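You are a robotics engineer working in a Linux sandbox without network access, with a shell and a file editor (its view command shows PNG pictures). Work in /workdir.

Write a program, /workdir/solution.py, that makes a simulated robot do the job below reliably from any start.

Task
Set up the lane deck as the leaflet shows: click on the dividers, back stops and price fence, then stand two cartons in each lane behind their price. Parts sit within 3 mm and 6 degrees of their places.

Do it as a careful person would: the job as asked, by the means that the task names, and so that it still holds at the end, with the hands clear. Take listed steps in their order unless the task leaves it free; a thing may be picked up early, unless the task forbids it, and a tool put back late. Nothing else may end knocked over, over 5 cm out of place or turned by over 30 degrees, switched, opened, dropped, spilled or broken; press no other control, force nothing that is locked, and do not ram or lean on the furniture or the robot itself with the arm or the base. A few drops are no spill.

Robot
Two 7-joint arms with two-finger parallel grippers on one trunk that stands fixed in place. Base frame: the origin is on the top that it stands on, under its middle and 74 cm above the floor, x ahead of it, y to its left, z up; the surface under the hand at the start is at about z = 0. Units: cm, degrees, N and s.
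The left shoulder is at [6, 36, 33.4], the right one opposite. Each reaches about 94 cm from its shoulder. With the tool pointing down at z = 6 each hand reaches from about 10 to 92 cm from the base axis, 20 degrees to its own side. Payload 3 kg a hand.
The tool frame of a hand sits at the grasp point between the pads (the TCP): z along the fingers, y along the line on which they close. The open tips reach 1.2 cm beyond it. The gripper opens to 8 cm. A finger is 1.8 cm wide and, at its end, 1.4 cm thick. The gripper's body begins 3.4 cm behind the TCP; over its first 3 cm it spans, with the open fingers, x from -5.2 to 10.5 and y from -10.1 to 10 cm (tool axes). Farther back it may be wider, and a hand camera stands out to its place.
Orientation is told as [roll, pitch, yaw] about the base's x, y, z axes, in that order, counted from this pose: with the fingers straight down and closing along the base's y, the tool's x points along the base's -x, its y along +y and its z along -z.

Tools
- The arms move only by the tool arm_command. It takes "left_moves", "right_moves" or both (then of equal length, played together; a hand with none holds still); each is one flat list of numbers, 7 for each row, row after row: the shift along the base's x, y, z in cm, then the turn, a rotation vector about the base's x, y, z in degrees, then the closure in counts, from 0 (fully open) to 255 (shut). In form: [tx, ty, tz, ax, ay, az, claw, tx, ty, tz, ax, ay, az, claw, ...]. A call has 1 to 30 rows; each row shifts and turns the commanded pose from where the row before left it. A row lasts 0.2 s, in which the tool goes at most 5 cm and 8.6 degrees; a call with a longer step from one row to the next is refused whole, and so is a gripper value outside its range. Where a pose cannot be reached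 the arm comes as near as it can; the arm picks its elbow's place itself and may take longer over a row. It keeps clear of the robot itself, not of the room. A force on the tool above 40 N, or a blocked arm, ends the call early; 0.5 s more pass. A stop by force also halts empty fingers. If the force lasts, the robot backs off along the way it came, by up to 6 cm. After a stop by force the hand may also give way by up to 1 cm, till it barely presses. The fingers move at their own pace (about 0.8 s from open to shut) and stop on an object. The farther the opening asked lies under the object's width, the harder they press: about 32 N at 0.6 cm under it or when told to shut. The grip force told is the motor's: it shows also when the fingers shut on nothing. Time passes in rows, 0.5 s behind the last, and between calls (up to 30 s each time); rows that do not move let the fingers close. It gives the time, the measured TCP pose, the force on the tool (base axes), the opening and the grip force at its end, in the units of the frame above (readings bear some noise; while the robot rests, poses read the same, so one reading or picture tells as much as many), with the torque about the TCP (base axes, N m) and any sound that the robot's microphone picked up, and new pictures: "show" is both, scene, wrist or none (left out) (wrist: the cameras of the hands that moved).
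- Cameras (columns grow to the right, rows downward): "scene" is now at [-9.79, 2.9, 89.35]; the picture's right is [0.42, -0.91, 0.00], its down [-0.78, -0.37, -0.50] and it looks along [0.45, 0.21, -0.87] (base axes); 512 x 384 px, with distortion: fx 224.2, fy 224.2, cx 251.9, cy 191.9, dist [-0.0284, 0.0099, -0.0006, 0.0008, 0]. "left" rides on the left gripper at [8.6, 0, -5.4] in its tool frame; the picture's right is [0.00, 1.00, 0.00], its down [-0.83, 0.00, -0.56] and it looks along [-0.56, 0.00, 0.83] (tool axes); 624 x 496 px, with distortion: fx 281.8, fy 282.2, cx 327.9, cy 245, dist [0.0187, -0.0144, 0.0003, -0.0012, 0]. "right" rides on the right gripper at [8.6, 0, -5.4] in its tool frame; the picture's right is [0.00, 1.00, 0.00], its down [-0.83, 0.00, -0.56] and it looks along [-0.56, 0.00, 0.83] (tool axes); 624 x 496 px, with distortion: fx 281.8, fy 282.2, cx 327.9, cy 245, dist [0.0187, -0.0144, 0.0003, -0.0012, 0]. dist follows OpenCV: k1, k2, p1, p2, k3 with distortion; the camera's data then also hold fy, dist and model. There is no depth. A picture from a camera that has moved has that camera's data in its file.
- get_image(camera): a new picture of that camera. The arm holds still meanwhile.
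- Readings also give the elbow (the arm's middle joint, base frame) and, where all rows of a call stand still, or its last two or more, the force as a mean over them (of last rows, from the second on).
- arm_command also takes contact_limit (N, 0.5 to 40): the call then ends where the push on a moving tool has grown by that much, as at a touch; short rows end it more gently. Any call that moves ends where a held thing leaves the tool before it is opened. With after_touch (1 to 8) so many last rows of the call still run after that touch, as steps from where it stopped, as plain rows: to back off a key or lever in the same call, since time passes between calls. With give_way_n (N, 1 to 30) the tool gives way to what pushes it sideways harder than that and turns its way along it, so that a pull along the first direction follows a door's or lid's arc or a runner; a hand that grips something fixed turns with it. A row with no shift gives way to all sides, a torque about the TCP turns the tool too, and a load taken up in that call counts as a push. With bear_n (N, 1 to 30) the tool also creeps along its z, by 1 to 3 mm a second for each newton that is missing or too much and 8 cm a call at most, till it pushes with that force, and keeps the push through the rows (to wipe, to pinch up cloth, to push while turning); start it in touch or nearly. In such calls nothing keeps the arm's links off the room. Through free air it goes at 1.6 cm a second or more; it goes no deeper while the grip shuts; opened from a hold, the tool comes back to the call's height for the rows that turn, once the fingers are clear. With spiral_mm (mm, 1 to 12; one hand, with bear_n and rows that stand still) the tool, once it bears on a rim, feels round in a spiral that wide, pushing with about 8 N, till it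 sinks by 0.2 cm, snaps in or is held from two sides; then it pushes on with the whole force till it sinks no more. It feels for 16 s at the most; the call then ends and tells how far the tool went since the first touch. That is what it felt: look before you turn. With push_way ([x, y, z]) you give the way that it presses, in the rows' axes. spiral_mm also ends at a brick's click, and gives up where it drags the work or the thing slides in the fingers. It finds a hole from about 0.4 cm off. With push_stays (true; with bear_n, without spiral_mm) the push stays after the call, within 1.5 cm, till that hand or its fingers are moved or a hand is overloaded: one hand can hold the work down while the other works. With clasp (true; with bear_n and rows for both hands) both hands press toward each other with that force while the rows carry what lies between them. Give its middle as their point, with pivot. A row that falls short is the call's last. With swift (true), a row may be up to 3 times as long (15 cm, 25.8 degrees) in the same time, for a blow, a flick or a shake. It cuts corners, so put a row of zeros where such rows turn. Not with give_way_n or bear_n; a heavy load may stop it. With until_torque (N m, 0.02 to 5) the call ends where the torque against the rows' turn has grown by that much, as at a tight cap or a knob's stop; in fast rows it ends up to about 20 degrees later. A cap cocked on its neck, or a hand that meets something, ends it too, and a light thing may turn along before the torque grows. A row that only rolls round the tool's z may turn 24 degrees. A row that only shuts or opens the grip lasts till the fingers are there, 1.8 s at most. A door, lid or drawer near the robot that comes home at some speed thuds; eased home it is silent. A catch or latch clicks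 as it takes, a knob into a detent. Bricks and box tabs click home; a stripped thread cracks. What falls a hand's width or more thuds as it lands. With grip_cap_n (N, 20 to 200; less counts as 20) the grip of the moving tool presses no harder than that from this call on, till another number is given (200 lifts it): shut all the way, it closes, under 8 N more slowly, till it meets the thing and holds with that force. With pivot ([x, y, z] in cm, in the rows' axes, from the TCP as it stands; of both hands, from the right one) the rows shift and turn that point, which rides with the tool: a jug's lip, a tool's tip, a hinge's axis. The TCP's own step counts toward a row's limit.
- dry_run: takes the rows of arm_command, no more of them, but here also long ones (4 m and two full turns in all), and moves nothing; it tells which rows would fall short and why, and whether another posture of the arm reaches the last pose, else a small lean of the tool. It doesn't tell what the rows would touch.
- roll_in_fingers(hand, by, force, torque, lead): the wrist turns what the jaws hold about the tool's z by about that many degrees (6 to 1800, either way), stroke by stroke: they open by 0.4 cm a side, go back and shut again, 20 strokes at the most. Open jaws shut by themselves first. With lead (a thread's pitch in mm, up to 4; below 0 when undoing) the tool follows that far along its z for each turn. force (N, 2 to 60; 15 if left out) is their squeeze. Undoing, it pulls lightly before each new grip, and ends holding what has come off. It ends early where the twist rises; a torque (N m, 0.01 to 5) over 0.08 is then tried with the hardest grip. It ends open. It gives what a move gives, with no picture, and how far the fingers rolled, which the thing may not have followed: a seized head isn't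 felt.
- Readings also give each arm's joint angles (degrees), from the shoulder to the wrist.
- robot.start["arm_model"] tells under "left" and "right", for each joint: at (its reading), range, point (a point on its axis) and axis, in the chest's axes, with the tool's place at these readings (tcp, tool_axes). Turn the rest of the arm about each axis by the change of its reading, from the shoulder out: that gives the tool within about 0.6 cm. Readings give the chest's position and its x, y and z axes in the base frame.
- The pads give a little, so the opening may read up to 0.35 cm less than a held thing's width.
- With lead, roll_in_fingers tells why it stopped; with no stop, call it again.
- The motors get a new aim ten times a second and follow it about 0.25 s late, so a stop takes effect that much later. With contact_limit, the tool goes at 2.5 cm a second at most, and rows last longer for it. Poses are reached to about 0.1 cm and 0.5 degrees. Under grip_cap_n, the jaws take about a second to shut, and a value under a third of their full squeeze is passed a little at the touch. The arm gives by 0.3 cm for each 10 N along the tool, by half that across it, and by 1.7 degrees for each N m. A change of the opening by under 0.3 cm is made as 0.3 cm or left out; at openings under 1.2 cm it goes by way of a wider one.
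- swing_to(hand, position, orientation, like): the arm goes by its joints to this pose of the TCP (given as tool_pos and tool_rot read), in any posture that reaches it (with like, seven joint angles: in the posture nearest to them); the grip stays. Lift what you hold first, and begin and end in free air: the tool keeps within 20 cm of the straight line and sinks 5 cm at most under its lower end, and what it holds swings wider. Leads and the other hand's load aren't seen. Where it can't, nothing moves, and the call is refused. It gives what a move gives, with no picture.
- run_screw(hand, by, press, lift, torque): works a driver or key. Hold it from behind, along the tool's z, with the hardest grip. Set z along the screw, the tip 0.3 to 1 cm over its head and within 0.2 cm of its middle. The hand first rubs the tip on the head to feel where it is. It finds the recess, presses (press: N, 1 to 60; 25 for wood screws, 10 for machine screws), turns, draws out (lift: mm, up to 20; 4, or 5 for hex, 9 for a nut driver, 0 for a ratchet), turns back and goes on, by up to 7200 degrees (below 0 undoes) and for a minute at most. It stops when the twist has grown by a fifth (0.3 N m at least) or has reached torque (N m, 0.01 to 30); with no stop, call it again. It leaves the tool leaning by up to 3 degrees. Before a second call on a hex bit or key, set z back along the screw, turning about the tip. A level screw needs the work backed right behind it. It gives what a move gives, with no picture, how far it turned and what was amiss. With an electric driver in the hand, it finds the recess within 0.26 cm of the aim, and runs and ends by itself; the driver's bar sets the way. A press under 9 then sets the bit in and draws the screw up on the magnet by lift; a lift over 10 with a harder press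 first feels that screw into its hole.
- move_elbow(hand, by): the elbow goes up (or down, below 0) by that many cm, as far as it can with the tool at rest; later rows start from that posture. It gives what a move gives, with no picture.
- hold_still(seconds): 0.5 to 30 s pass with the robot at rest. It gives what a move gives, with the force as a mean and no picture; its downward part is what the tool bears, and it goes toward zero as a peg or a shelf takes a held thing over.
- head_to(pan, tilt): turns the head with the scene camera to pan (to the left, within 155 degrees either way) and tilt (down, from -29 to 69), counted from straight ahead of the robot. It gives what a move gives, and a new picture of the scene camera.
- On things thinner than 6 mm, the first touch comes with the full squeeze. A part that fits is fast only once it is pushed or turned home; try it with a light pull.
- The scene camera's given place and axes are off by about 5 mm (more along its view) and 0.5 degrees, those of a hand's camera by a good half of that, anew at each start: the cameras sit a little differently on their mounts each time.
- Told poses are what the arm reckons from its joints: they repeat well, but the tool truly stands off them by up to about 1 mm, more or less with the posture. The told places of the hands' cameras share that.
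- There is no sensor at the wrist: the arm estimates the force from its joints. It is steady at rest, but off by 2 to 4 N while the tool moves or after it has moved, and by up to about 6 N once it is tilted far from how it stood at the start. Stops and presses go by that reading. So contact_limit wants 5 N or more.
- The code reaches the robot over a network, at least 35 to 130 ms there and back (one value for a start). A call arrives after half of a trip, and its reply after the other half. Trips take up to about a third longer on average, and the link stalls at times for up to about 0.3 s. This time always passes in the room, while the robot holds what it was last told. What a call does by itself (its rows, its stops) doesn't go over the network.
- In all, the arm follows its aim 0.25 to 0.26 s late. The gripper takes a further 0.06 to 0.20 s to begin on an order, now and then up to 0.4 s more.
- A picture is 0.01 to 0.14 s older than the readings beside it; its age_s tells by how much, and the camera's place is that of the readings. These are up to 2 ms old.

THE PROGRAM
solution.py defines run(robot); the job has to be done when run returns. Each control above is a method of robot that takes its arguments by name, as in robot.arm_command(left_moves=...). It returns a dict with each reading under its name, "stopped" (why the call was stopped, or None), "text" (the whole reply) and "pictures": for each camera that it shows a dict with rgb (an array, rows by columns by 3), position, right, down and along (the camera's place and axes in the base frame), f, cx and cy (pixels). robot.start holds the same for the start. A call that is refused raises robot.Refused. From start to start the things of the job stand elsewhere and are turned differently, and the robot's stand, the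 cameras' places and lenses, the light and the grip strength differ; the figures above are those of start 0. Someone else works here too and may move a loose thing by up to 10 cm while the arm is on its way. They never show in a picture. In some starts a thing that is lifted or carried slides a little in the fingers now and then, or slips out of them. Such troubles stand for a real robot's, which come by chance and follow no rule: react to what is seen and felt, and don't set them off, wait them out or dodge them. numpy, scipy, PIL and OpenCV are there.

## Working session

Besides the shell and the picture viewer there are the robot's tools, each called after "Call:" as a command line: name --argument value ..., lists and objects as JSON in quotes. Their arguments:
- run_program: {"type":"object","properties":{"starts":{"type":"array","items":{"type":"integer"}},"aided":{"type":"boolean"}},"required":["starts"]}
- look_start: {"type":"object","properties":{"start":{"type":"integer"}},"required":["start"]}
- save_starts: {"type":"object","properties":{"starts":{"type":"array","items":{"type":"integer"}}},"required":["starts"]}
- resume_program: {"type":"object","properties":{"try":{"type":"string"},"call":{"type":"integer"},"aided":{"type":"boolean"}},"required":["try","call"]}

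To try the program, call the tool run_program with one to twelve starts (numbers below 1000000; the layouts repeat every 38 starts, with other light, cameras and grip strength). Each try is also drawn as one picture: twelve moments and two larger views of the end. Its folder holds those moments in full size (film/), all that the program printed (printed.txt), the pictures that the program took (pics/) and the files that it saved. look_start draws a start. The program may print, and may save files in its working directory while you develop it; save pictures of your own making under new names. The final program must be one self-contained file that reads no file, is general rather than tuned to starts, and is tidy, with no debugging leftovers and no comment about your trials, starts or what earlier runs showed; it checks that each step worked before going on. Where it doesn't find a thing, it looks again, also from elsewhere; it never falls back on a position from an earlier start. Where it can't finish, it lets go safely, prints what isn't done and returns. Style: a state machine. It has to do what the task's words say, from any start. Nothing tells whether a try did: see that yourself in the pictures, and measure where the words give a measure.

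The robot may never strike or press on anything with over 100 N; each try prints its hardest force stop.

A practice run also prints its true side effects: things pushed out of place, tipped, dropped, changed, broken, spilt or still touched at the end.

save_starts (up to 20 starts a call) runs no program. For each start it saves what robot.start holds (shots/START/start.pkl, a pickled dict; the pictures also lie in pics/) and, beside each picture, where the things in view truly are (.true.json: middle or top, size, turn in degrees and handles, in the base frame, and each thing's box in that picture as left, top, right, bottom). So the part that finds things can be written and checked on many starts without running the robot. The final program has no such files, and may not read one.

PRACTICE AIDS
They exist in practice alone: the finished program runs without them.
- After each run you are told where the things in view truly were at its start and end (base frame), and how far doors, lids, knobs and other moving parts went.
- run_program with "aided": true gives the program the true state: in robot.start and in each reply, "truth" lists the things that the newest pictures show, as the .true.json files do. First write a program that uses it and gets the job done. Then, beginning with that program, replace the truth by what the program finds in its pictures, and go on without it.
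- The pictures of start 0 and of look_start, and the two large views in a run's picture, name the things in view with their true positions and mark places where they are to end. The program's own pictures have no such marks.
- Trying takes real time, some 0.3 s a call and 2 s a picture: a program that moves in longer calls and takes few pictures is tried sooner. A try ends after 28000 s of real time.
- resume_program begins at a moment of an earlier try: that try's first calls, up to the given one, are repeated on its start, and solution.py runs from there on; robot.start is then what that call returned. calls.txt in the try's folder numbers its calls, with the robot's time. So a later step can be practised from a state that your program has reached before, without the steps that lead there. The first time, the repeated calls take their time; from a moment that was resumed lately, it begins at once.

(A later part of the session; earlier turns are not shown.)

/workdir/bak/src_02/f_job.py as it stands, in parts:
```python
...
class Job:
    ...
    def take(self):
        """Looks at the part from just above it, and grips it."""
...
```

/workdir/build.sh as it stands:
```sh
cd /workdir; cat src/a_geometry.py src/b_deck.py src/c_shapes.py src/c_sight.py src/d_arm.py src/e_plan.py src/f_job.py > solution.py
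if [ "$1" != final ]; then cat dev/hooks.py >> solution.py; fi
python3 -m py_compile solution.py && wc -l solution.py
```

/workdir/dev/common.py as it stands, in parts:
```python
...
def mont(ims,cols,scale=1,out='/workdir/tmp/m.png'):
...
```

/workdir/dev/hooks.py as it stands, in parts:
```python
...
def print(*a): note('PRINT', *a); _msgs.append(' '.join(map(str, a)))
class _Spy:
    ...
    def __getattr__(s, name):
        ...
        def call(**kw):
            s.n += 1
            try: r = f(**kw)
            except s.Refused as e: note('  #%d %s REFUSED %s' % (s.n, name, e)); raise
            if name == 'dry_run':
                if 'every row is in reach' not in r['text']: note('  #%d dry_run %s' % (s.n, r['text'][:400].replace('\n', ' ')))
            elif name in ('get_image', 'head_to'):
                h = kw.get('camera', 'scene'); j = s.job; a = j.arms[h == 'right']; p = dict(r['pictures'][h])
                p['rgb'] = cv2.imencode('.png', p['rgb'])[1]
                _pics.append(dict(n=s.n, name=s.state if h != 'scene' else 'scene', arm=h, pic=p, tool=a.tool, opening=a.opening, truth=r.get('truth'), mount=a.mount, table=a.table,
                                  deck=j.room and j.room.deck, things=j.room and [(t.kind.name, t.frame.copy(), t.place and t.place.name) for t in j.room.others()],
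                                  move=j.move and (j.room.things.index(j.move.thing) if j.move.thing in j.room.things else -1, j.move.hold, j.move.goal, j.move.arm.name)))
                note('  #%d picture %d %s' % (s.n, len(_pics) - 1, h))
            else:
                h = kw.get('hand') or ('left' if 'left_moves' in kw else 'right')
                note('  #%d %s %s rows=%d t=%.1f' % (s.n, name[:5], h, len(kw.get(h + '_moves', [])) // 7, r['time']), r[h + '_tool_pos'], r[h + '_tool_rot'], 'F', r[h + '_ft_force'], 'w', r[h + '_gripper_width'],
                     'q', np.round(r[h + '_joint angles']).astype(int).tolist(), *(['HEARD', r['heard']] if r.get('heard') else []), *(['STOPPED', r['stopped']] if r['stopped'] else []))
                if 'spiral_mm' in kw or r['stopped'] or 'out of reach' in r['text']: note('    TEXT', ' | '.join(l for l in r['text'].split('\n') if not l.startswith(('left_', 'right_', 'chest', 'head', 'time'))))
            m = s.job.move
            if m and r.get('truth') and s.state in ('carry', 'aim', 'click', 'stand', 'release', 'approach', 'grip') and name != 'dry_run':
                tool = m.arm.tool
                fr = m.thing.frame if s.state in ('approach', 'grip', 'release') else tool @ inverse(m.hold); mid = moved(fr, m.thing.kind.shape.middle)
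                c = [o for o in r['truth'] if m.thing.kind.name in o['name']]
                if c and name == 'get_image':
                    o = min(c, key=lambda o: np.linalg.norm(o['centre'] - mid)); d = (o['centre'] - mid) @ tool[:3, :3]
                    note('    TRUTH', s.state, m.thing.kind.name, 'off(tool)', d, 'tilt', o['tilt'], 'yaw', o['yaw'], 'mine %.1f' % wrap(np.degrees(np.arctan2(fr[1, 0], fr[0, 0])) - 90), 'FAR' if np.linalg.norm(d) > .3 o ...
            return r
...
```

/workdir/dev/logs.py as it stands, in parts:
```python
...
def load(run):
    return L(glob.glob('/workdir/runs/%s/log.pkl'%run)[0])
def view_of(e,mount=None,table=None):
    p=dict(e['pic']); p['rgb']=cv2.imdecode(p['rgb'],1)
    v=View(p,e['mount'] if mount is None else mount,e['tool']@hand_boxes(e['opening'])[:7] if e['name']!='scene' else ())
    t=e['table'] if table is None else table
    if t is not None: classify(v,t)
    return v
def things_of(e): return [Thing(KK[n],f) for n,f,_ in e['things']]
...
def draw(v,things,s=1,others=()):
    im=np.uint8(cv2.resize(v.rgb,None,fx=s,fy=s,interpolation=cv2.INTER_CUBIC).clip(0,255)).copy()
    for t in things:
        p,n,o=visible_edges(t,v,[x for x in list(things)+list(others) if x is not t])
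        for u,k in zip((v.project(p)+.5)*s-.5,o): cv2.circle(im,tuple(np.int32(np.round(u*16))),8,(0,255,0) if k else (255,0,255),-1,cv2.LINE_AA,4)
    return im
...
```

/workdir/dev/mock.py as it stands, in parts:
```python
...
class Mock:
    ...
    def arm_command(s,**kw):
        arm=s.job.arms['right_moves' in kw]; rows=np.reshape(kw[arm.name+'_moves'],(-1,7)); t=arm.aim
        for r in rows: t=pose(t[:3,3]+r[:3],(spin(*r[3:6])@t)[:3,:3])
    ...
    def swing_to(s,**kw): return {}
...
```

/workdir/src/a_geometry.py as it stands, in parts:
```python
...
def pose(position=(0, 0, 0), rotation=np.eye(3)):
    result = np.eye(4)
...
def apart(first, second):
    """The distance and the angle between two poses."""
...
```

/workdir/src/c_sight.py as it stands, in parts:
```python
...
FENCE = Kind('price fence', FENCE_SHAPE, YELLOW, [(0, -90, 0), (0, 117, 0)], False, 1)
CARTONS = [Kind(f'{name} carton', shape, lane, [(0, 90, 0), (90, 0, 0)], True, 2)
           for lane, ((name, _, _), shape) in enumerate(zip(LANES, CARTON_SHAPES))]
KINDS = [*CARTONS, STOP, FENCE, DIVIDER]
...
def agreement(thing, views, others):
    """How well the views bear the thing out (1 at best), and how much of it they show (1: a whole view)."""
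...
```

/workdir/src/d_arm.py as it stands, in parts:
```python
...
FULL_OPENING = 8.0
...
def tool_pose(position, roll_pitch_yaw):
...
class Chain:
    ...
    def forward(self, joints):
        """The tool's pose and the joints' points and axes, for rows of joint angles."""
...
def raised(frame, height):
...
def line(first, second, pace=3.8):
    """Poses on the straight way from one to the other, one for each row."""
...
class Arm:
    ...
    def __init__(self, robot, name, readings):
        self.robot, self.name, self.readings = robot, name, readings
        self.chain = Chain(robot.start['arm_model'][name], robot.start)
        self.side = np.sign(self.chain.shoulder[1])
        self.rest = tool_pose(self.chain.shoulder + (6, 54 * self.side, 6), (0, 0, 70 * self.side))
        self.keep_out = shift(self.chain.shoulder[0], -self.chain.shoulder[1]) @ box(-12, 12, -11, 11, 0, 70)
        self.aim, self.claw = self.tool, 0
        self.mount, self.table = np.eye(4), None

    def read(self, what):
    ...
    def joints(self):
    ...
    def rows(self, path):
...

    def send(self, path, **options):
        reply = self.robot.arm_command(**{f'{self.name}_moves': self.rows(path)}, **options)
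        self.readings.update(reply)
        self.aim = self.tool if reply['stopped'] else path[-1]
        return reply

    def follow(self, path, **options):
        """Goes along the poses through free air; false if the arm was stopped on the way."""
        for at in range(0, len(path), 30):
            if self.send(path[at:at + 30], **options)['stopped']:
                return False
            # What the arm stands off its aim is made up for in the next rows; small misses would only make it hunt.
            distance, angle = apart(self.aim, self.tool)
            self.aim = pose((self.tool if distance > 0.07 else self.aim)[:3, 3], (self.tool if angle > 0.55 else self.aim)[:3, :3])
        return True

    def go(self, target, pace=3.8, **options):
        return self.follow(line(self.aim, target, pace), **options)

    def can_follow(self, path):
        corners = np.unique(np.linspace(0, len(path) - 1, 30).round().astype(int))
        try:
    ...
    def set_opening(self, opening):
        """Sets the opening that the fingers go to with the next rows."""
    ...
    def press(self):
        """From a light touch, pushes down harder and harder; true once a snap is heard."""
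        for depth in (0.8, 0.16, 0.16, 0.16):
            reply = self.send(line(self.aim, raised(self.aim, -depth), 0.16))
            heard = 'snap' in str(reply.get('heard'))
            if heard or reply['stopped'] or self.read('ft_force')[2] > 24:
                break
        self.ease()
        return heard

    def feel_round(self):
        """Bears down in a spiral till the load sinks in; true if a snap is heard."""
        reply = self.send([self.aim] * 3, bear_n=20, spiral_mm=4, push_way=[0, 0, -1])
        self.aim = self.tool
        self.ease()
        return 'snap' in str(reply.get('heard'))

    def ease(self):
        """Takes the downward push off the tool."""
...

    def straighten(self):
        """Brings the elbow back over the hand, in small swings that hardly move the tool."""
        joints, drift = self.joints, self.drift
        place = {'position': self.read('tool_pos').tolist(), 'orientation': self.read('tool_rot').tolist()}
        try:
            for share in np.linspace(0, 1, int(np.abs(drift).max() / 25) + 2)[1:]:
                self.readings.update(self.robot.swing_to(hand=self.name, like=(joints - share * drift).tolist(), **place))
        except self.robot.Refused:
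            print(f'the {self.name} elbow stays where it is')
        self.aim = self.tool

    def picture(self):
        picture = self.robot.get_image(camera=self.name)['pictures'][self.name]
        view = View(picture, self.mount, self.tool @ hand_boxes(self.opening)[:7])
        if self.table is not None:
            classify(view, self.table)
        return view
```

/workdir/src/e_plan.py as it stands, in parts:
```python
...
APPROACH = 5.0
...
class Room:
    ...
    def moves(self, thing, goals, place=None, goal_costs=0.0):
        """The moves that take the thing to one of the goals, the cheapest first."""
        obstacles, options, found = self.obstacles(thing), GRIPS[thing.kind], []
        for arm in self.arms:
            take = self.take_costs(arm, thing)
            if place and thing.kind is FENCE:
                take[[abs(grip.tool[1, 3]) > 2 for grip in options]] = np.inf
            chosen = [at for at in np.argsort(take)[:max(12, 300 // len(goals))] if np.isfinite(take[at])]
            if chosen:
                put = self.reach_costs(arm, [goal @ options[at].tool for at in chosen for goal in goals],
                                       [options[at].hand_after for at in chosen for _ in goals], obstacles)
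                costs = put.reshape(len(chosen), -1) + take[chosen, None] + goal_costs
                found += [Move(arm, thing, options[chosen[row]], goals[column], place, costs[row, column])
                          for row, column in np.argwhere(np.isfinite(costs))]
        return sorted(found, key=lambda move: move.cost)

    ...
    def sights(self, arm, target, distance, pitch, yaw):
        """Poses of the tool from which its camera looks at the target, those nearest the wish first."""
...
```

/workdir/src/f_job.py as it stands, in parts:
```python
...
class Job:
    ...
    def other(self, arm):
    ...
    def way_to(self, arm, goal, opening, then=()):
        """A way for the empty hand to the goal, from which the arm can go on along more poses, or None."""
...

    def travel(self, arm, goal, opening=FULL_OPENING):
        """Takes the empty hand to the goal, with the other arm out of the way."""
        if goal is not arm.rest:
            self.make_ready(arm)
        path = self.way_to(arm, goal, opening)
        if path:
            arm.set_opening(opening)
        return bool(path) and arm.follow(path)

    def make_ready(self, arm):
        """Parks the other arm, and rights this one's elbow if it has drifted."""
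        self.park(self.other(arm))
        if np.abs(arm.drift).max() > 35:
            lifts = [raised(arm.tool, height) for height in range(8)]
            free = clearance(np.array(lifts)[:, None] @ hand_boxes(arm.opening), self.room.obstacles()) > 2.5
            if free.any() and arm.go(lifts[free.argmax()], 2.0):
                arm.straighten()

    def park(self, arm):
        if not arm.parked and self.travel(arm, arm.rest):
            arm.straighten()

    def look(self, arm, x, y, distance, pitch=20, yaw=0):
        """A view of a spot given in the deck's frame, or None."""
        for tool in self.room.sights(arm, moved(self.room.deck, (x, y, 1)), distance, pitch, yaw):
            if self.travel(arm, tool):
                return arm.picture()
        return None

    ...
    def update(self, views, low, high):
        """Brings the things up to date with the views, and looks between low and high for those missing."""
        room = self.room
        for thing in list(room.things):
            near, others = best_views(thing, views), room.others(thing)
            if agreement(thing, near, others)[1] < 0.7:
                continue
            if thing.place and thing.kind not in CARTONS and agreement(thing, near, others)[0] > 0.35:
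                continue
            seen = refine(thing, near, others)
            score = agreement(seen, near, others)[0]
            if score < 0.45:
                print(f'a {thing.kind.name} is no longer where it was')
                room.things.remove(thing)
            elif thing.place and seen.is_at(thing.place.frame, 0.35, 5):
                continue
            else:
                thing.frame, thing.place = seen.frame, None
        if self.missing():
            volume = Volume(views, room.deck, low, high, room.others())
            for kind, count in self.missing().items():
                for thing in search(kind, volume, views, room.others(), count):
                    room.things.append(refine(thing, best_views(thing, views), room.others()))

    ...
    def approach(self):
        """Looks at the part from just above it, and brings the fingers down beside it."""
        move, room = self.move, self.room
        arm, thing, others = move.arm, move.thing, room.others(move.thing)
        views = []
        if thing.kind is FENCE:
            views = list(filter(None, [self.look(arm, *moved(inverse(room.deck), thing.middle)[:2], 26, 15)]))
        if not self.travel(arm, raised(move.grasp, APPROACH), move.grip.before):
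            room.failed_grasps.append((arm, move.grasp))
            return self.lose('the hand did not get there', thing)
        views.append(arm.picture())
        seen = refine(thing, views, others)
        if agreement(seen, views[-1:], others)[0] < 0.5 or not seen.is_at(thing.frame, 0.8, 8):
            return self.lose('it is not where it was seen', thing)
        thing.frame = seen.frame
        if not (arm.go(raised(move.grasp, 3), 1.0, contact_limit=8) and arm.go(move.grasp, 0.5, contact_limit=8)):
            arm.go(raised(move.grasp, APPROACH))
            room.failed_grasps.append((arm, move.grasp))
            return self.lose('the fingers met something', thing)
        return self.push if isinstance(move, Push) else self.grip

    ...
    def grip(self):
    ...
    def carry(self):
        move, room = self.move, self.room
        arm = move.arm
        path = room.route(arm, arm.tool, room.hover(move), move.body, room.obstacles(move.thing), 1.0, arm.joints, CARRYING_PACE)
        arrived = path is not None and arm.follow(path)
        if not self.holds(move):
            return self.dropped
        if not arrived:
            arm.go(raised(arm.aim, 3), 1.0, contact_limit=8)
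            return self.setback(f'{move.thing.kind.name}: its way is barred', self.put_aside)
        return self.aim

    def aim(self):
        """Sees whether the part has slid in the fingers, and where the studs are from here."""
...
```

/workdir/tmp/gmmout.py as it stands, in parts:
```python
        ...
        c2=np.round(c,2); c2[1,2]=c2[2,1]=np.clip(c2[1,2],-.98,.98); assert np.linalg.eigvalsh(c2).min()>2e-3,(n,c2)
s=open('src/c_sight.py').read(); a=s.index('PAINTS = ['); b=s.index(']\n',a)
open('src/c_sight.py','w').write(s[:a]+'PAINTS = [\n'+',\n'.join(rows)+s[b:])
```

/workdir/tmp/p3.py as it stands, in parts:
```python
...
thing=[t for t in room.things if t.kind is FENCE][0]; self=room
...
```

```bash
cd /workdir && sed -n '826,845p' runs/017_start1/notes.txt | cut -c1-230; echo; sed -n '205,224p;445,462p' runs/017_start2/notes.txt | cut -c1-230; echo; sed -n '570,580p;636,652p' runs/017_start5/notes.txt | cut -c1-230
```

```text
  #497 arm_c left rows=1 t=718.6 [28.18, 12.57, 19.47] [0.2, -14.9, -179.6] F [-0.2, 0.0, -0.1] w 5.45 q [-83, 37, 119, 160, -26, 54, -117]
  #498 arm_c left rows=18 t=722.8 [28.22, 12.61, 10.89] [0.7, -14.8, -179.7] F [1.1, 1.2, 1.5] w 5.45 q [-63, 21, 96, 163, -21, 34, -124]
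  #499 arm_c left rows=5 t=724.7 [28.24, 12.63, 9.68] [0.6, -14.9, -179.7] F [0.9, 0.5, 2.1] w 5.45 q [-56, 19, 90, 163, -19, 31, -126] STOPPED stopped in row 5 (left hand): the force on the tool changed by as much as was asked; t
    TEXT left joints allow a turn about the tool's z of: [110.0, -270.0] | stopped in row 5 (left hand): the force on the tool changed by as much as was asked; the commanded pose now lies on the row's line, as far along as the too
STATE release
  #500 arm_c left rows=1 t=725.7 [28.19, 12.61, 9.67] [0.6, -14.9, -179.7] F [1.6, 0.6, 1.7] w 6.17 q [-56, 19, 90, 163, -19, 31, -126]
  #501 arm_c left rows=4 t=727.1 [28.19, 12.6, 14.74] [0.7, -14.8, -179.7] F [1.4, 1.0, -1.4] w 6.17 q [-77, 28, 111, 162, -24, 43, -121]
STATE choose
STATE inspect
  #502 arm_c left rows=1 t=728.0 [28.2, 12.61, 14.72] [0.6, -14.9, -179.7] F [1.4, 1.0, -1.3] w 6.17 q [-77, 28, 111, 162, -24, 43, -121]
  #503 swing left rows=0 t=728.9 [28.19, 12.61, 14.71] [0.6, -14.8, -179.7] F [0.8, -0.1, -1.1] w 6.17 q [-75, 30, 108, 162, -27, 44, -119]
  #504 swing left rows=0 t=730.5 [28.39, 12.76, 11.53] [-4.7, -20.6, -174.8] F [0.4, 0.2, -1.1] w 6.17 q [-59, 21, 93, 158, -15, 43, -125] STOPPED stopped (left hand): the force on the tool passed its limit at 55 N (the readings a
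    TEXT stops so far: 1, the hardest at 55 N | stopped (left hand): the force on the tool passed its limit at 55 N (the readings are from after the stop); the commanded pose is now the measured one
  #505 swing left rows=0 t=732.2 [26.74, 14.05, 8.93] [-9.2, -23.5, -175.6] F [0.5, -4.5, 3.8] w 6.44 q [-36, 10, 75, 158, 0, 42, -137] HEARD pop STOPPED stopped (left hand): the force on the tool passed its limit at 43 N (the rea
    TEXT heard: pop | stops so far: 2, the hardest at 55 N | stopped (left hand): the force on the tool passed its limit at 43 N (the readings are from after the stop); the commanded pose is now the measured one
  #506 swing left rows=0 t=733.7 [27.1, 14.31, 9.21] [-4.5, -21.0, -178.3] F [1.0, -1.9, 4.2] w 6.34 q [-18, 0, 60, 161, 18, 39, -153] STOPPED stopped (left hand): the force on the tool passed its limit at 45 N (the readings are f
    TEXT stops so far: 3, the hardest at 55 N | stopped (left hand): the force on the tool passed its limit at 45 N (the readings are from after the stop); the commanded pose is now the measured one
  #507 swing left rows=0 t=735.5 [28.06, 14.6, 10.93] [-1.7, -18.4, -179.5] F [1.4, -0.9, -0.2] w 6.07 q [9, -5, 33, 162, 22, 40, -158] STOPPED stopped (left hand): the held thing left the tool; the commanded pose is now the measu
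    TEXT stops so far: 3, the hardest at 55 N | stopped (left hand): the held thing left the tool; the commanded pose is now the measured one
  #509 arm_c left rows=27 t=741.5 [36.82, 10.09, 22.38] [0.0, 24.6, 0.5] F [0.5, 0.9, 0.1] w 7.99 q [-44, -18, 77, 137, 31, 73, 13]

  #174 arm_c left rows=15 t=258.6 [37.21, 11.53, 6.28] [-0.4, 30.6, 0.0] F [-1.7, 1.6, 0.0] w 0.23 q [-15, 28, 45, 138, -5, 49, 35]
STATE aim
  #175 picture 35 left
    TRUTH aim divider off(tool) [-0.11  0.05 -0.09] tilt 0 yaw -90.0 mine 90.3 
  AIM divider slide [0. 0. 0. 0. 0. 0.] deck [0.07 0.02 0.   0.   0.   0.02]
STATE click
  #176 arm_c left rows=2 t=260.0 [37.26, 11.54, 5.46] [-0.4, 30.6, 0.0] F [-2.5, 2.7, -1.7] w 0.23 q [-16, 29, 44, 138, -7, 48, 36]
  #177 arm_c left rows=4 t=261.4 [37.28, 11.49, 5.01] [-0.7, 30.4, -0.2] F [-0.3, -1.0, 2.1] w 0.23 q [-15, 30, 44, 138, -7, 47, 36]
  #178 arm_c left rows=3 t=269.2 [37.29, 11.23, 4.57] [3.1, 31.6, 1.5] F [-1.1, 0.6, 0.5] w 0.23 q [-11, 31, 41, 136, -8, 50, 38] STOPPED stopped in row 3 (left hand): it sank and bears again, or is held from two sides; the comman
    TEXT left joints allow a turn about the tool's z of: [280.0, -90.0] | the left tool went since the first touch: [-0.02, -0.24, -0.43] | stopped in row 3 (left hand): it sank and bears again, or is held from two sides; the comm
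  #179 arm_c left rows=1 t=269.9 [37.28, 11.23, 4.57] [3.1, 31.6, 1.5] F [-1.2, 0.5, 0.0] w 0.23 q [-11, 31, 41, 136, -8, 50, 38]
  #180 arm_c left rows=1 t=270.9 [37.28, 11.23, 4.57] [3.1, 31.6, 1.5] F [-1.2, 0.1, -0.8] w 1.44 q [-11, 31, 41, 136, -8, 50, 38]
  #181 arm_c left rows=6 t=272.7 [37.2, 11.45, 4.79] [0.0, 29.9, -0.2] F [-1.8, 0.7, 0.4] w 1.44 q [-14, 30, 43, 138, -7, 46, 36]
  #182 arm_c left rows=1 t=273.7 [37.19, 11.43, 4.77] [0.0, 29.9, 0.2] F [-0.8, 0.8, 0.6] w 0.23 q [-14, 30, 43, 138, -7, 46, 36]
  #183 arm_c left rows=5 t=275.2 [37.26, 11.42, 4.7] [0.0, 30.5, 0.2] F [-6.3, 3.4, 24.0] w 0.23 q [-14, 30, 42, 138, -7, 47, 36]
  #184 arm_c left rows=1 t=276.0 [37.26, 11.42, 4.7] [0.0, 30.4, 0.1] F [-7.1, 1.5, 27.7] w 0.23 q [-14, 30, 42, 138, -7, 47, 36]
  #185 arm_c left rows=1 t=276.8 [37.21, 11.45, 4.75] [-0.2, 29.9, 0.0] F [-1.4, -2.1, 0.9] w 0.23 q [-14, 30, 43, 138, -7, 46, 36]
  #186 arm_c left rows=4 t=278.2 [37.22, 11.46, 6.27] [0.0, 29.9, 0.2] F [-0.6, 0.8, -0.1] w 0.23 q [-15, 27, 44, 139, -5, 48, 35]
PRINT the divider 1 did not click
STATE put_aside
   agree update flush block carton [ 60.7  -35.82   3.5 ] 0.00 0.00 
   agree update moth ball carton [ 36.09 -27.82   3.7 ] 0.75 2.33 
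   agree update moth ball carton [ 36.08 -27.81   3.7 ] 0.75 2.33 
   agree update moth ball carton [ 33.86 -36.14   3.7 ] 0.80 1.45 
   agree update moth ball carton [ 33.86 -36.13   3.7 ] 0.80 1.45 
   agree update back stop [35.74 -7.77  4.2 ] 0.32 2.23 at place
   agree update back stop [35.74 -7.77  4.2 ] 0.32 2.23 at place
   agree update back stop [35.74 -7.76  4.2 ] 0.32 2.23 
PRINT a back stop is no longer where it was
   agree update back stop [34.93 -0.08  4.2 ] 0.32 2.21 at place
   agree update back stop [34.93 -0.08  4.2 ] 0.32 2.21 at place
   agree update back stop [34.93 -0.07  4.2 ] 0.32 2.21 
PRINT a back stop is no longer where it was
   agree update back stop [ 34.55 -15.48   4.2 ] 0.35 2.10 at place
   agree update back stop [ 34.55 -15.48   4.2 ] 0.35 2.10 at place
   agree update back stop [34.12  7.62  4.2 ] 0.54 2.14 at place
   agree update back stop [34.12  7.62  4.2 ] 0.54 2.14 at place
   agree update price fence [44.85  0.76  1.7 ] 0.80 1.91 

  #354 arm_c right rows=1 t=492.7 [31.77, 24.91, 15.78] [-0.3, 0.3, 179.4] F [1.0, -1.2, -1.0] w 5.33 q [-80, -38, 142, 100, 28, 51, -129]
  #355 arm_c right rows=12 t=495.6 [32.01, 24.9, 10.16] [-0.3, 0.3, 179.4] F [-0.5, -0.3, 0.4] w 5.33 q [-80, -44, 142, 100, 35, 48, -133]
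  #356 arm_c right rows=5 t=497.2 [31.87, 24.9, 8.95] [-0.3, 0.3, 179.4] F [0.3, 0.0, 1.3] w 5.33 q [-80, -46, 143, 99, 36, 47, -134]
STATE release
  #357 arm_c right rows=1 t=498.7 [31.87, 24.9, 8.95] [-0.3, 0.3, 179.9] F [0.7, 0.0, 0.7] w 6.23 q [-80, -46, 143, 100, 36, 47, -134]
  #358 arm_c right rows=4 t=500.4 [31.85, 24.88, 13.86] [-0.3, 0.3, 179.9] F [0.8, 0.0, 0.0] w 6.23 q [-82, -39, 145, 101, 28, 49, -130]
STATE choose
  #359 arm_c right rows=1 t=501.9 [31.82, 24.85, 13.95] [-0.3, 0.3, 179.9] F [0.9, 0.3, -0.1] w 6.23 q [-82, -39, 145, 101, 28, 49, -130]
  #360 swing_to REFUSED it found no way there; nothing moved
PRINT the right elbow stays where it is
  #361 dry_run right hand would fall short: row 26, 27, 28, 29, 30 (row 26: the arm would meet the other arm; short by 4.8 cm and 1.0 degrees; another posture of the arm reaches the last pose)
  #402 picture 71 right
    TRUTH grip rose soap carton off(tool) [ 0.08 -0.02 -0.05] tilt 0 yaw -73.0 mine -73.0 
STATE carry
  #403 arm_c right rows=29 t=527.2 [32.47, 28.25, 19.23] [-0.1, 0.2, 1.4] F [-0.5, -1.6, -1.4] w 5.46 q [-98, -35, 162, 90, 13, 56, 59]
    TEXT right hand out of reach, approached as far as the arm can: row 26 (row 26: the arm would meet the other arm; short by 2.2 cm and 1.0 degrees) | right joints allow a turn about the tool's z of: [0.0, -260.0]
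STATE aim
  #404 picture 72 right
    TRUTH aim rose soap carton off(tool) [ 0.01 -0.01 -0.07] tilt 0 yaw -89.0 mine -88.5 
  AIM rose soap carton slide [0. 0. 0. 0. 0. 0.] deck [0. 0. 0. 0. 0. 0.]
STATE stand
  #405 arm_c right rows=10 t=528.2 [32.47, 28.25, 19.26] [-0.1, 0.2, 1.4] F [-0.5, -1.5, -1.2] w 5.46 q [-98, -35, 162, 90, 13, 56, 59]
    TEXT right hand out of reach, approached as far as the arm can: row 1 (row 1: the arm would meet the other arm; short by 0.5 cm and 0.0 degrees) | right joints allow a turn about the tool's z of: [0.0, -260.0]
  #406 arm_c right rows=20 t=528.9 [32.47, 28.25, 19.26] [-0.1, 0.2, 1.4] F [-0.5, -1.5, -1.2] w 5.46 q [-98, -35, 162, 90, 13, 56, 59]
    TEXT right hand out of reach, approached as far as the arm can: row 1 (row 1: the arm would meet the other arm; short by 0.5 cm and 0.0 degrees) | right joints allow a turn about the tool's z of: [0.0, -260.0]
  #407 arm_c right rows=30 t=535.5 [32.47, 28.25, 19.26] [-0.1, 0.2, 1.4] F [-0.3, -1.7, -1.3] w 5.46 q [-98, -35, 162, 90, 13, 56, 59]
  #408 arm_command REFUSED row 1 steps farther than a row can; nothing moved
Traceback (most recent call last):
```

```bash
cd /workdir && cat > tmp/v1.py <<'E'
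from dev.logs import *
log=load(sys.argv[1]); ims=[]
for i in map(int,sys.argv[2].split(',')):
    e=log[i]; v=view_of(e); ims+=[draw(v,[t for t in things_of(e) if t.kind in KINDS]) if len(sys.argv)>4 else v.rgb,cls(v)]
mont(ims,2 if len(ims)<=4 else 4,float(sys.argv[3]) if len(sys.argv)>3 else 1)
E
sed -n '425,440p' runs/017_start2/notes.txt | grep picture; python3 -m tmp.v1 017_start2 53,54 1
```

```text
  #298 picture 55 right
  #301 picture 56 right
  #304 picture 57 right
```

```bash
cd /workdir && python3 -m tmp.v1 017_start2 55,56 1
```

```text
(no output)
```

View /workdir/tmp/m.png

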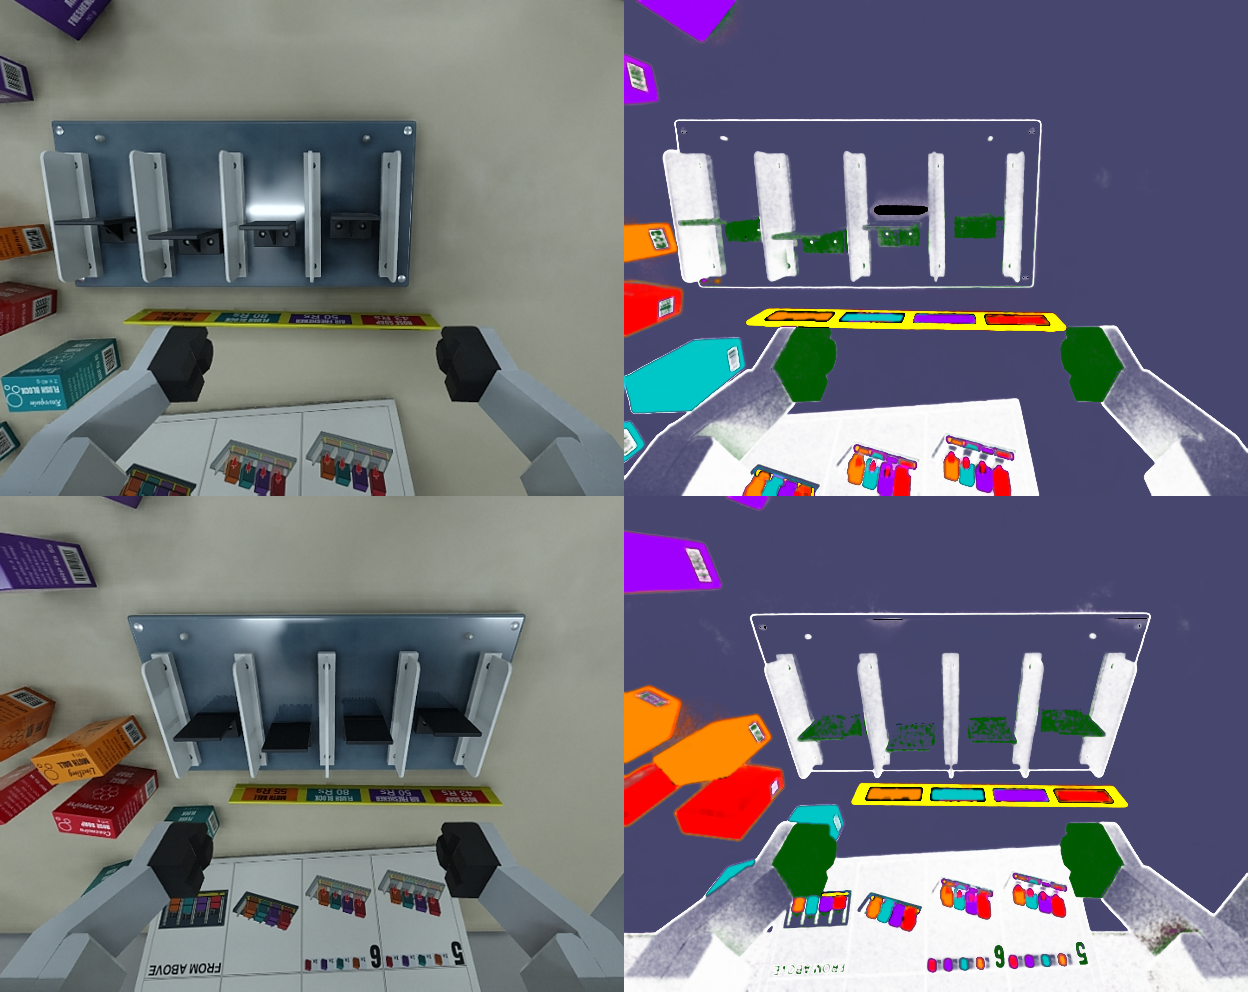

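```bash
cd /workdir && cat > dev/sub.py <<'E'
S='src/c_sight.py'; A='src/d_arm.py'; P='src/e_plan.py'; J='src/f_job.py'; H='dev/hooks.py'; B='src/b_deck.py'; C='src/c_shapes.py'
def sub(f,a,b,n=1):
    s=open(f).read(); assert s.count(a)>=1,(f,a); open(f,'w').write(s.replace(a,b) if n==0 else s.replace(a,b,n))
def between(f,a,b,new):
    s=open(f).read(); i=s.index(a); j=s.index(b,i+1) if b else len(s); open(f,'w').write(s[:i]+new+s[j:])
E
python3 - <<'E'
from dev.sub import *
between(A,'    def straighten(self):','    def picture(self):','''    def raise_elbow(self):
        """Brings the elbow back over the hand, with the tool at rest."""
        sag = self.chain.forward(self.joints[None] - self.drift)[1][0, 3, 2] - self.read('elbow')[2]
        if sag > 2:
            self.readings.update(self.robot.move_elbow(hand=self.name, by=sag))

    def untwist(self):
        """Swings the joints to their plain posture; this takes free air all round the hand."""
        if np.abs(self.drift).max() > 15:
            try:
                self.readings.update(self.robot.swing_to(
                    hand=self.name, position=self.read('tool_pos').tolist(), orientation=self.read('tool_rot').tolist(),
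                    like=(self.joints - self.drift).tolist()))
                self.aim = self.tool
            except self.robot.Refused:
                print(f'the {self.name} arm keeps its posture')

''')
between(A,'    def send(self','    def go(self','''    def send(self, path, **options):
        reply = self.robot.arm_command(**{f'{self.name}_moves': self.rows(path)}, **options)
        self.readings.update(reply)
        fell_short = 'out of reach' in reply['text'] and np.greater(apart(self.tool, path[-1]), (0.3, 2)).any()
        self.halted = bool(reply['stopped']) or fell_short
        self.aim = self.tool if self.halted else path[-1]
        return 'snap' in str(reply.get('heard'))

    def follow(self, path, **options):
        """Goes along the poses through free air; false if the arm was halted on the way."""
        for at in range(0, len(path), 30):
            self.send(path[at:at + 30], **options)
            if self.halted:
                return False
            # What the arm stands off its aim is made up for in the next rows; small misses would only make it hunt.
            distance, angle = apart(self.aim, self.tool)
            if distance < 0.5 and angle < 1.0 or at + 30 >= len(path):
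                self.aim = pose((self.tool if distance > 0.07 else self.aim)[:3, 3], (self.tool if angle > 0.55 else self.aim)[:3, :3])
        return True

''')
sub(A,'''    def send(self, path, **options):
''','''    def send(self, path, **options):
        """Sends one row for each pose; true if a snap is heard."""
''')
sub(A,'''            reply = self.send(line(self.aim, raised(self.aim, -depth), 0.16))
            heard = 'snap' in str(reply.get('heard'))
            if heard or reply['stopped'] or''','''            heard = self.send(line(self.aim, raised(self.aim, -depth), 0.16))
            if heard or self.halted or''')
sub(A,'''        reply = self.send([self.aim] * 3, bear_n''','''        heard = self.send([self.aim] * 3, bear_n''')
sub(A,'''        self.ease()
        return 'snap' in str(reply.get('heard'))
''','''        self.ease()
        return heard
''')
sub(A,"self.aim, self.claw = self.tool, 0","self.aim, self.claw, self.halted = self.tool, 0, False")
sub(A,"        self.keep_out =","        self.ready = tool_pose(self.chain.shoulder + (42, -8 * self.side, 10), (0, 0, 0))\n        self.keep_out =")
between(J,'    def travel(self','    def look(self','''    def travel(self, arm, goal, opening=FULL_OPENING):
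        """Takes the empty hand to the goal."""
        path = self.way_to(arm, goal, opening)
        if path:
            arm.set_opening(opening)
        arrived = bool(path) and arm.follow(path)
        if arrived:
            arm.raise_elbow()
        return arrived

    def untwist(self, arm):
        if np.abs(arm.drift).max() > 65 and self.travel(arm, arm.ready):
            arm.untwist()

    def park(self, arm):
        if not arm.parked:
            self.untwist(arm)
            if self.travel(arm, arm.rest):
                arm.untwist()

    def make_ready(self, arm):
        self.park(self.other(arm))
        self.untwist(arm)

''')
sub(J,'''        for tool in self.room.sights(''','''        self.make_ready(arm)
        for tool in self.room.sights(''')
sub(J,"            arm.straighten()\n","            arm.untwist()\n")
sub(J,'''        if not self.travel(arm, raised(move.grasp, APPROACH), move.grip.before):''','''        if not self.travel(arm, raised(move.grasp, APPROACH), move.grip.before):''')
sub(J,'''self.put_aside)
        return self.aim
''','''self.put_aside)
        arm.raise_elbow()
        return self.aim
''')
sub(J,"agreement(thing, near, others)[0] > 0.35:","agreement(thing, near, others)[0] > 0.1:")
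sub(P,'''            if place and thing.kind is FENCE:
                take[[abs(grip.tool[1, 3]) > 2 for grip in options]] = np.inf
''','''            if place and thing.kind not in CARTONS:
                take += [np.inf if np.abs(grip.tool[:2, 3]).max() > 2.1 else grip.cost for grip in options]
''')
sub(H,"'q', np.round(","'e', r[h + '_elbow'][2], 'q', np.round(")
E
sh build.sh; cat dev/labels.py tmp/col.py tmp/gmm.py tmp/gmmout.py
```

```text
1643 solution.py
from dev.logs import *
def label_map(v,T,deck,skip=None):
    """pixel labels from the model: 0-6 parts, 7 table, 8 deck, -1 unknown"""
    H,W=v.rgb.shape[:2]; px=grid(np.arange(0,W,2),np.arange(0,H,2),[0])[:,:,0,:2].transpose(1,0,2); rays=v.rays(px)
    t=-v.eye[2]/np.minimum(rays[...,2],-1e-3); p=moved(inverse(deck),v.eye+rays*t[...,None])
    lab=np.where((p[...,0]>-22)&(p[...,0]<34)&(p[...,1]>-46)&(p[...,1]<44),7,-1); depth=t.copy()
    D=Shape(block(-9.3,7.4,17.8,1.4)); h=D.hit(deck,v.eye,rays); lab[h<depth]=8; depth=np.minimum(h,depth)
    for th in T:
        h=th.kind.shape.hit(th.frame,v.eye,rays); m=h<depth; lab[m]=th.kind.colour if th.kind in KINDS and th is not skip else -1; depth=np.minimum(h,depth)
        if th.kind is FENCE:
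            q=moved(inverse(th.frame),v.eye+rays[m]*h[m][:,None]); l=lab[m]; l[(q[:,0]<-.75)]=-1; lab[m]=l
        if th.kind not in KINDS: lab[cv2.dilate(np.uint8(m),np.ones((15,15)))>0]=-1
    studs=np.zeros((H,W),np.float32)
    for s in STUDS: v.fill(studs,moved(deck,s+STUD_OUTLINE*1.3),1)
    lab[(studs[::2,::2]>0)&(lab==8)]=-1; lab[v.free[::2,::2]<1]=-1
    k=np.ones((3,3)); f=np.float32(lab); lab[cv2.dilate(f,k)!=cv2.erode(f,k)]=-1
    return lab
from dev.labels import *
rng=np.random.default_rng(0); out=[]
for r,last in (('010_start1',70),('010_start14',999),('014_start2',999),('014_start3',999),('015_start2',40),('015_start3',72),('015_start4',26)):
    log=load(r); first=next(e for e in log if e['things'] and len(e['things'])>20); tab={e['arm']:e['table'] for e in log if e.get('table') is not None}; mnt={e['arm']:e['mount'] for e in log if e['name']!='scene'}; n=0
    for i,e in enumerate(log[:last]):
        if e['name'] in('scene','aim') or e['arm'] not in tab: continue
        src=e if e['table'] is not None else first
        v=view_of(e,mnt[e['arm']],tab[e['arm']]); lab=label_map(v,things_of(src),src['deck']); rel=blur(v.rgb,.8)[::2,::2]/tab[e['arm']]; n+=1
        for c in range(9):
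            x=rel[lab==c]; x=x[rng.permutation(len(x))[:min(400,len(x)//2)]]; out.append(np.c_[x,np.full(len(x),c),np.full(len(x),len(out)*0+hash(r)%97)])
    print(r,n)
pickle.dump(np.float32(np.concatenate(out)),open('tmp/col.pkl','wb'))
from dev.logs import *
D=L('tmp/col.pkl'); r,g,b=np.log(D[:,:3]+.04).T; F=np.c_[np.log(D[:,:3].mean(1)+.04),b-r,g-(r+b)/2].astype(float); C=D[:,3].astype(int)
rng=np.random.default_rng(1)
def logp(x,w,m,S):
    d=x[:,None]-m; P=np.linalg.inv(S); return np.log(w)-.5*np.log(np.linalg.det(S))-.5*np.einsum('nki,kij,nkj->nk',d,P,d,optimize=True)
def fit(x,k,diag=False):
    best=None
    for t in range(4):
        m=x[rng.choice(len(x),k)]; S=np.array([np.cov(x.T)]*k); w=np.ones(k)/k
        for it in range(40):
            l=logp(x,w,m,S); mx=l.max(1,keepdims=True); p=np.exp(l-mx); z=p.sum(1,keepdims=True)+np.exp(np.minimum(-6-mx,50)); p/=z
            n=p.sum(0); w=n/n.sum(); m=p.T@x/n[:,None]; d=x[:,None]-m; S=np.einsum('nk,nki,nkj->kij',p,d,d,optimize=True)/n[:,None,None]+np.diag([.08,.012,.008])**2
        s=np.mean(np.log(z)+mx)
        if best is None or s>best[0]: best=(s,w,m,S)
    return best[1:]
prior=np.array([.6,.6,.6,.6,1.5,1,.4,3,1.5])
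def conf(P):
    return np.array([P[C==c].mean(0) for c in range(9)])
class V: pass
v=V(); v.rgb=np.float32(D[:len(D)//1000*1000,:3]).reshape(-1,1000,3)*100
import types; ob=blur; blur=lambda i,s:i
classify.__globals__['blur']=blur; classify(v,np.float32([100]*3)); Cc=C[:len(D)//1000*1000]; P=v.classes.reshape(-1,8); print(np.array([P[Cc==c].mean(0) for c in range(9)]))
for K in ([2,2,2,2,2,2,1,2,2],[3,3,3,3,3,3,1,3,3]):
    M=[fit(F[C==c][rng.permutation((C==c).sum())[:8000]],K[c]) for c in range(9)]
    Lk=np.array([np.exp(logp(F,*m)).sum(1) for m in M]).T*prior; P=Lk/(Lk.sum(1,keepdims=True)+1e-3); P=np.c_[P[:,:7],P[:,7:].sum(1)]
    print(K); print(conf(P))
    pickle.dump((M,prior),open('tmp/gmm%d.pkl'%K[0],'wb'))
from dev.logs import *
M,prior=L('tmp/gmm2.pkl'); N='RED PURPLE TEAL ORANGE PALE DARK YELLOW GROUND GROUND'.split(); rows=[]
for n,p,(w,m,S) in zip(N,prior,M):
    for k in np.argsort(-w):
        sd=np.sqrt(np.diag(S[k])); c=S[k]/np.outer(sd,sd)
        rows.append('    (%s, %.2f, (%.2f, %.3f, %.3f), (%.2f, %.3f, %.3f), (%.2f, %.2f, %.2f))'%(n,p*w[k],*m[k],*sd,c[0,1],c[0,2],np.clip(c[1,2],-.98,.98)))
        c2=np.round(c,2); c2[1,2]=c2[2,1]=np.clip(c2[1,2],-.98,.98); assert np.linalg.eigvalsh(c2).min()>2e-3,(n,c2)
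s=open('src/c_sight.py').read(); a=s.index('PAINTS = ['); b=s.index(']\n',a)
open('src/c_sight.py','w').write(s[:a]+'PAINTS = [\n'+',\n'.join(rows)+s[b:])
```

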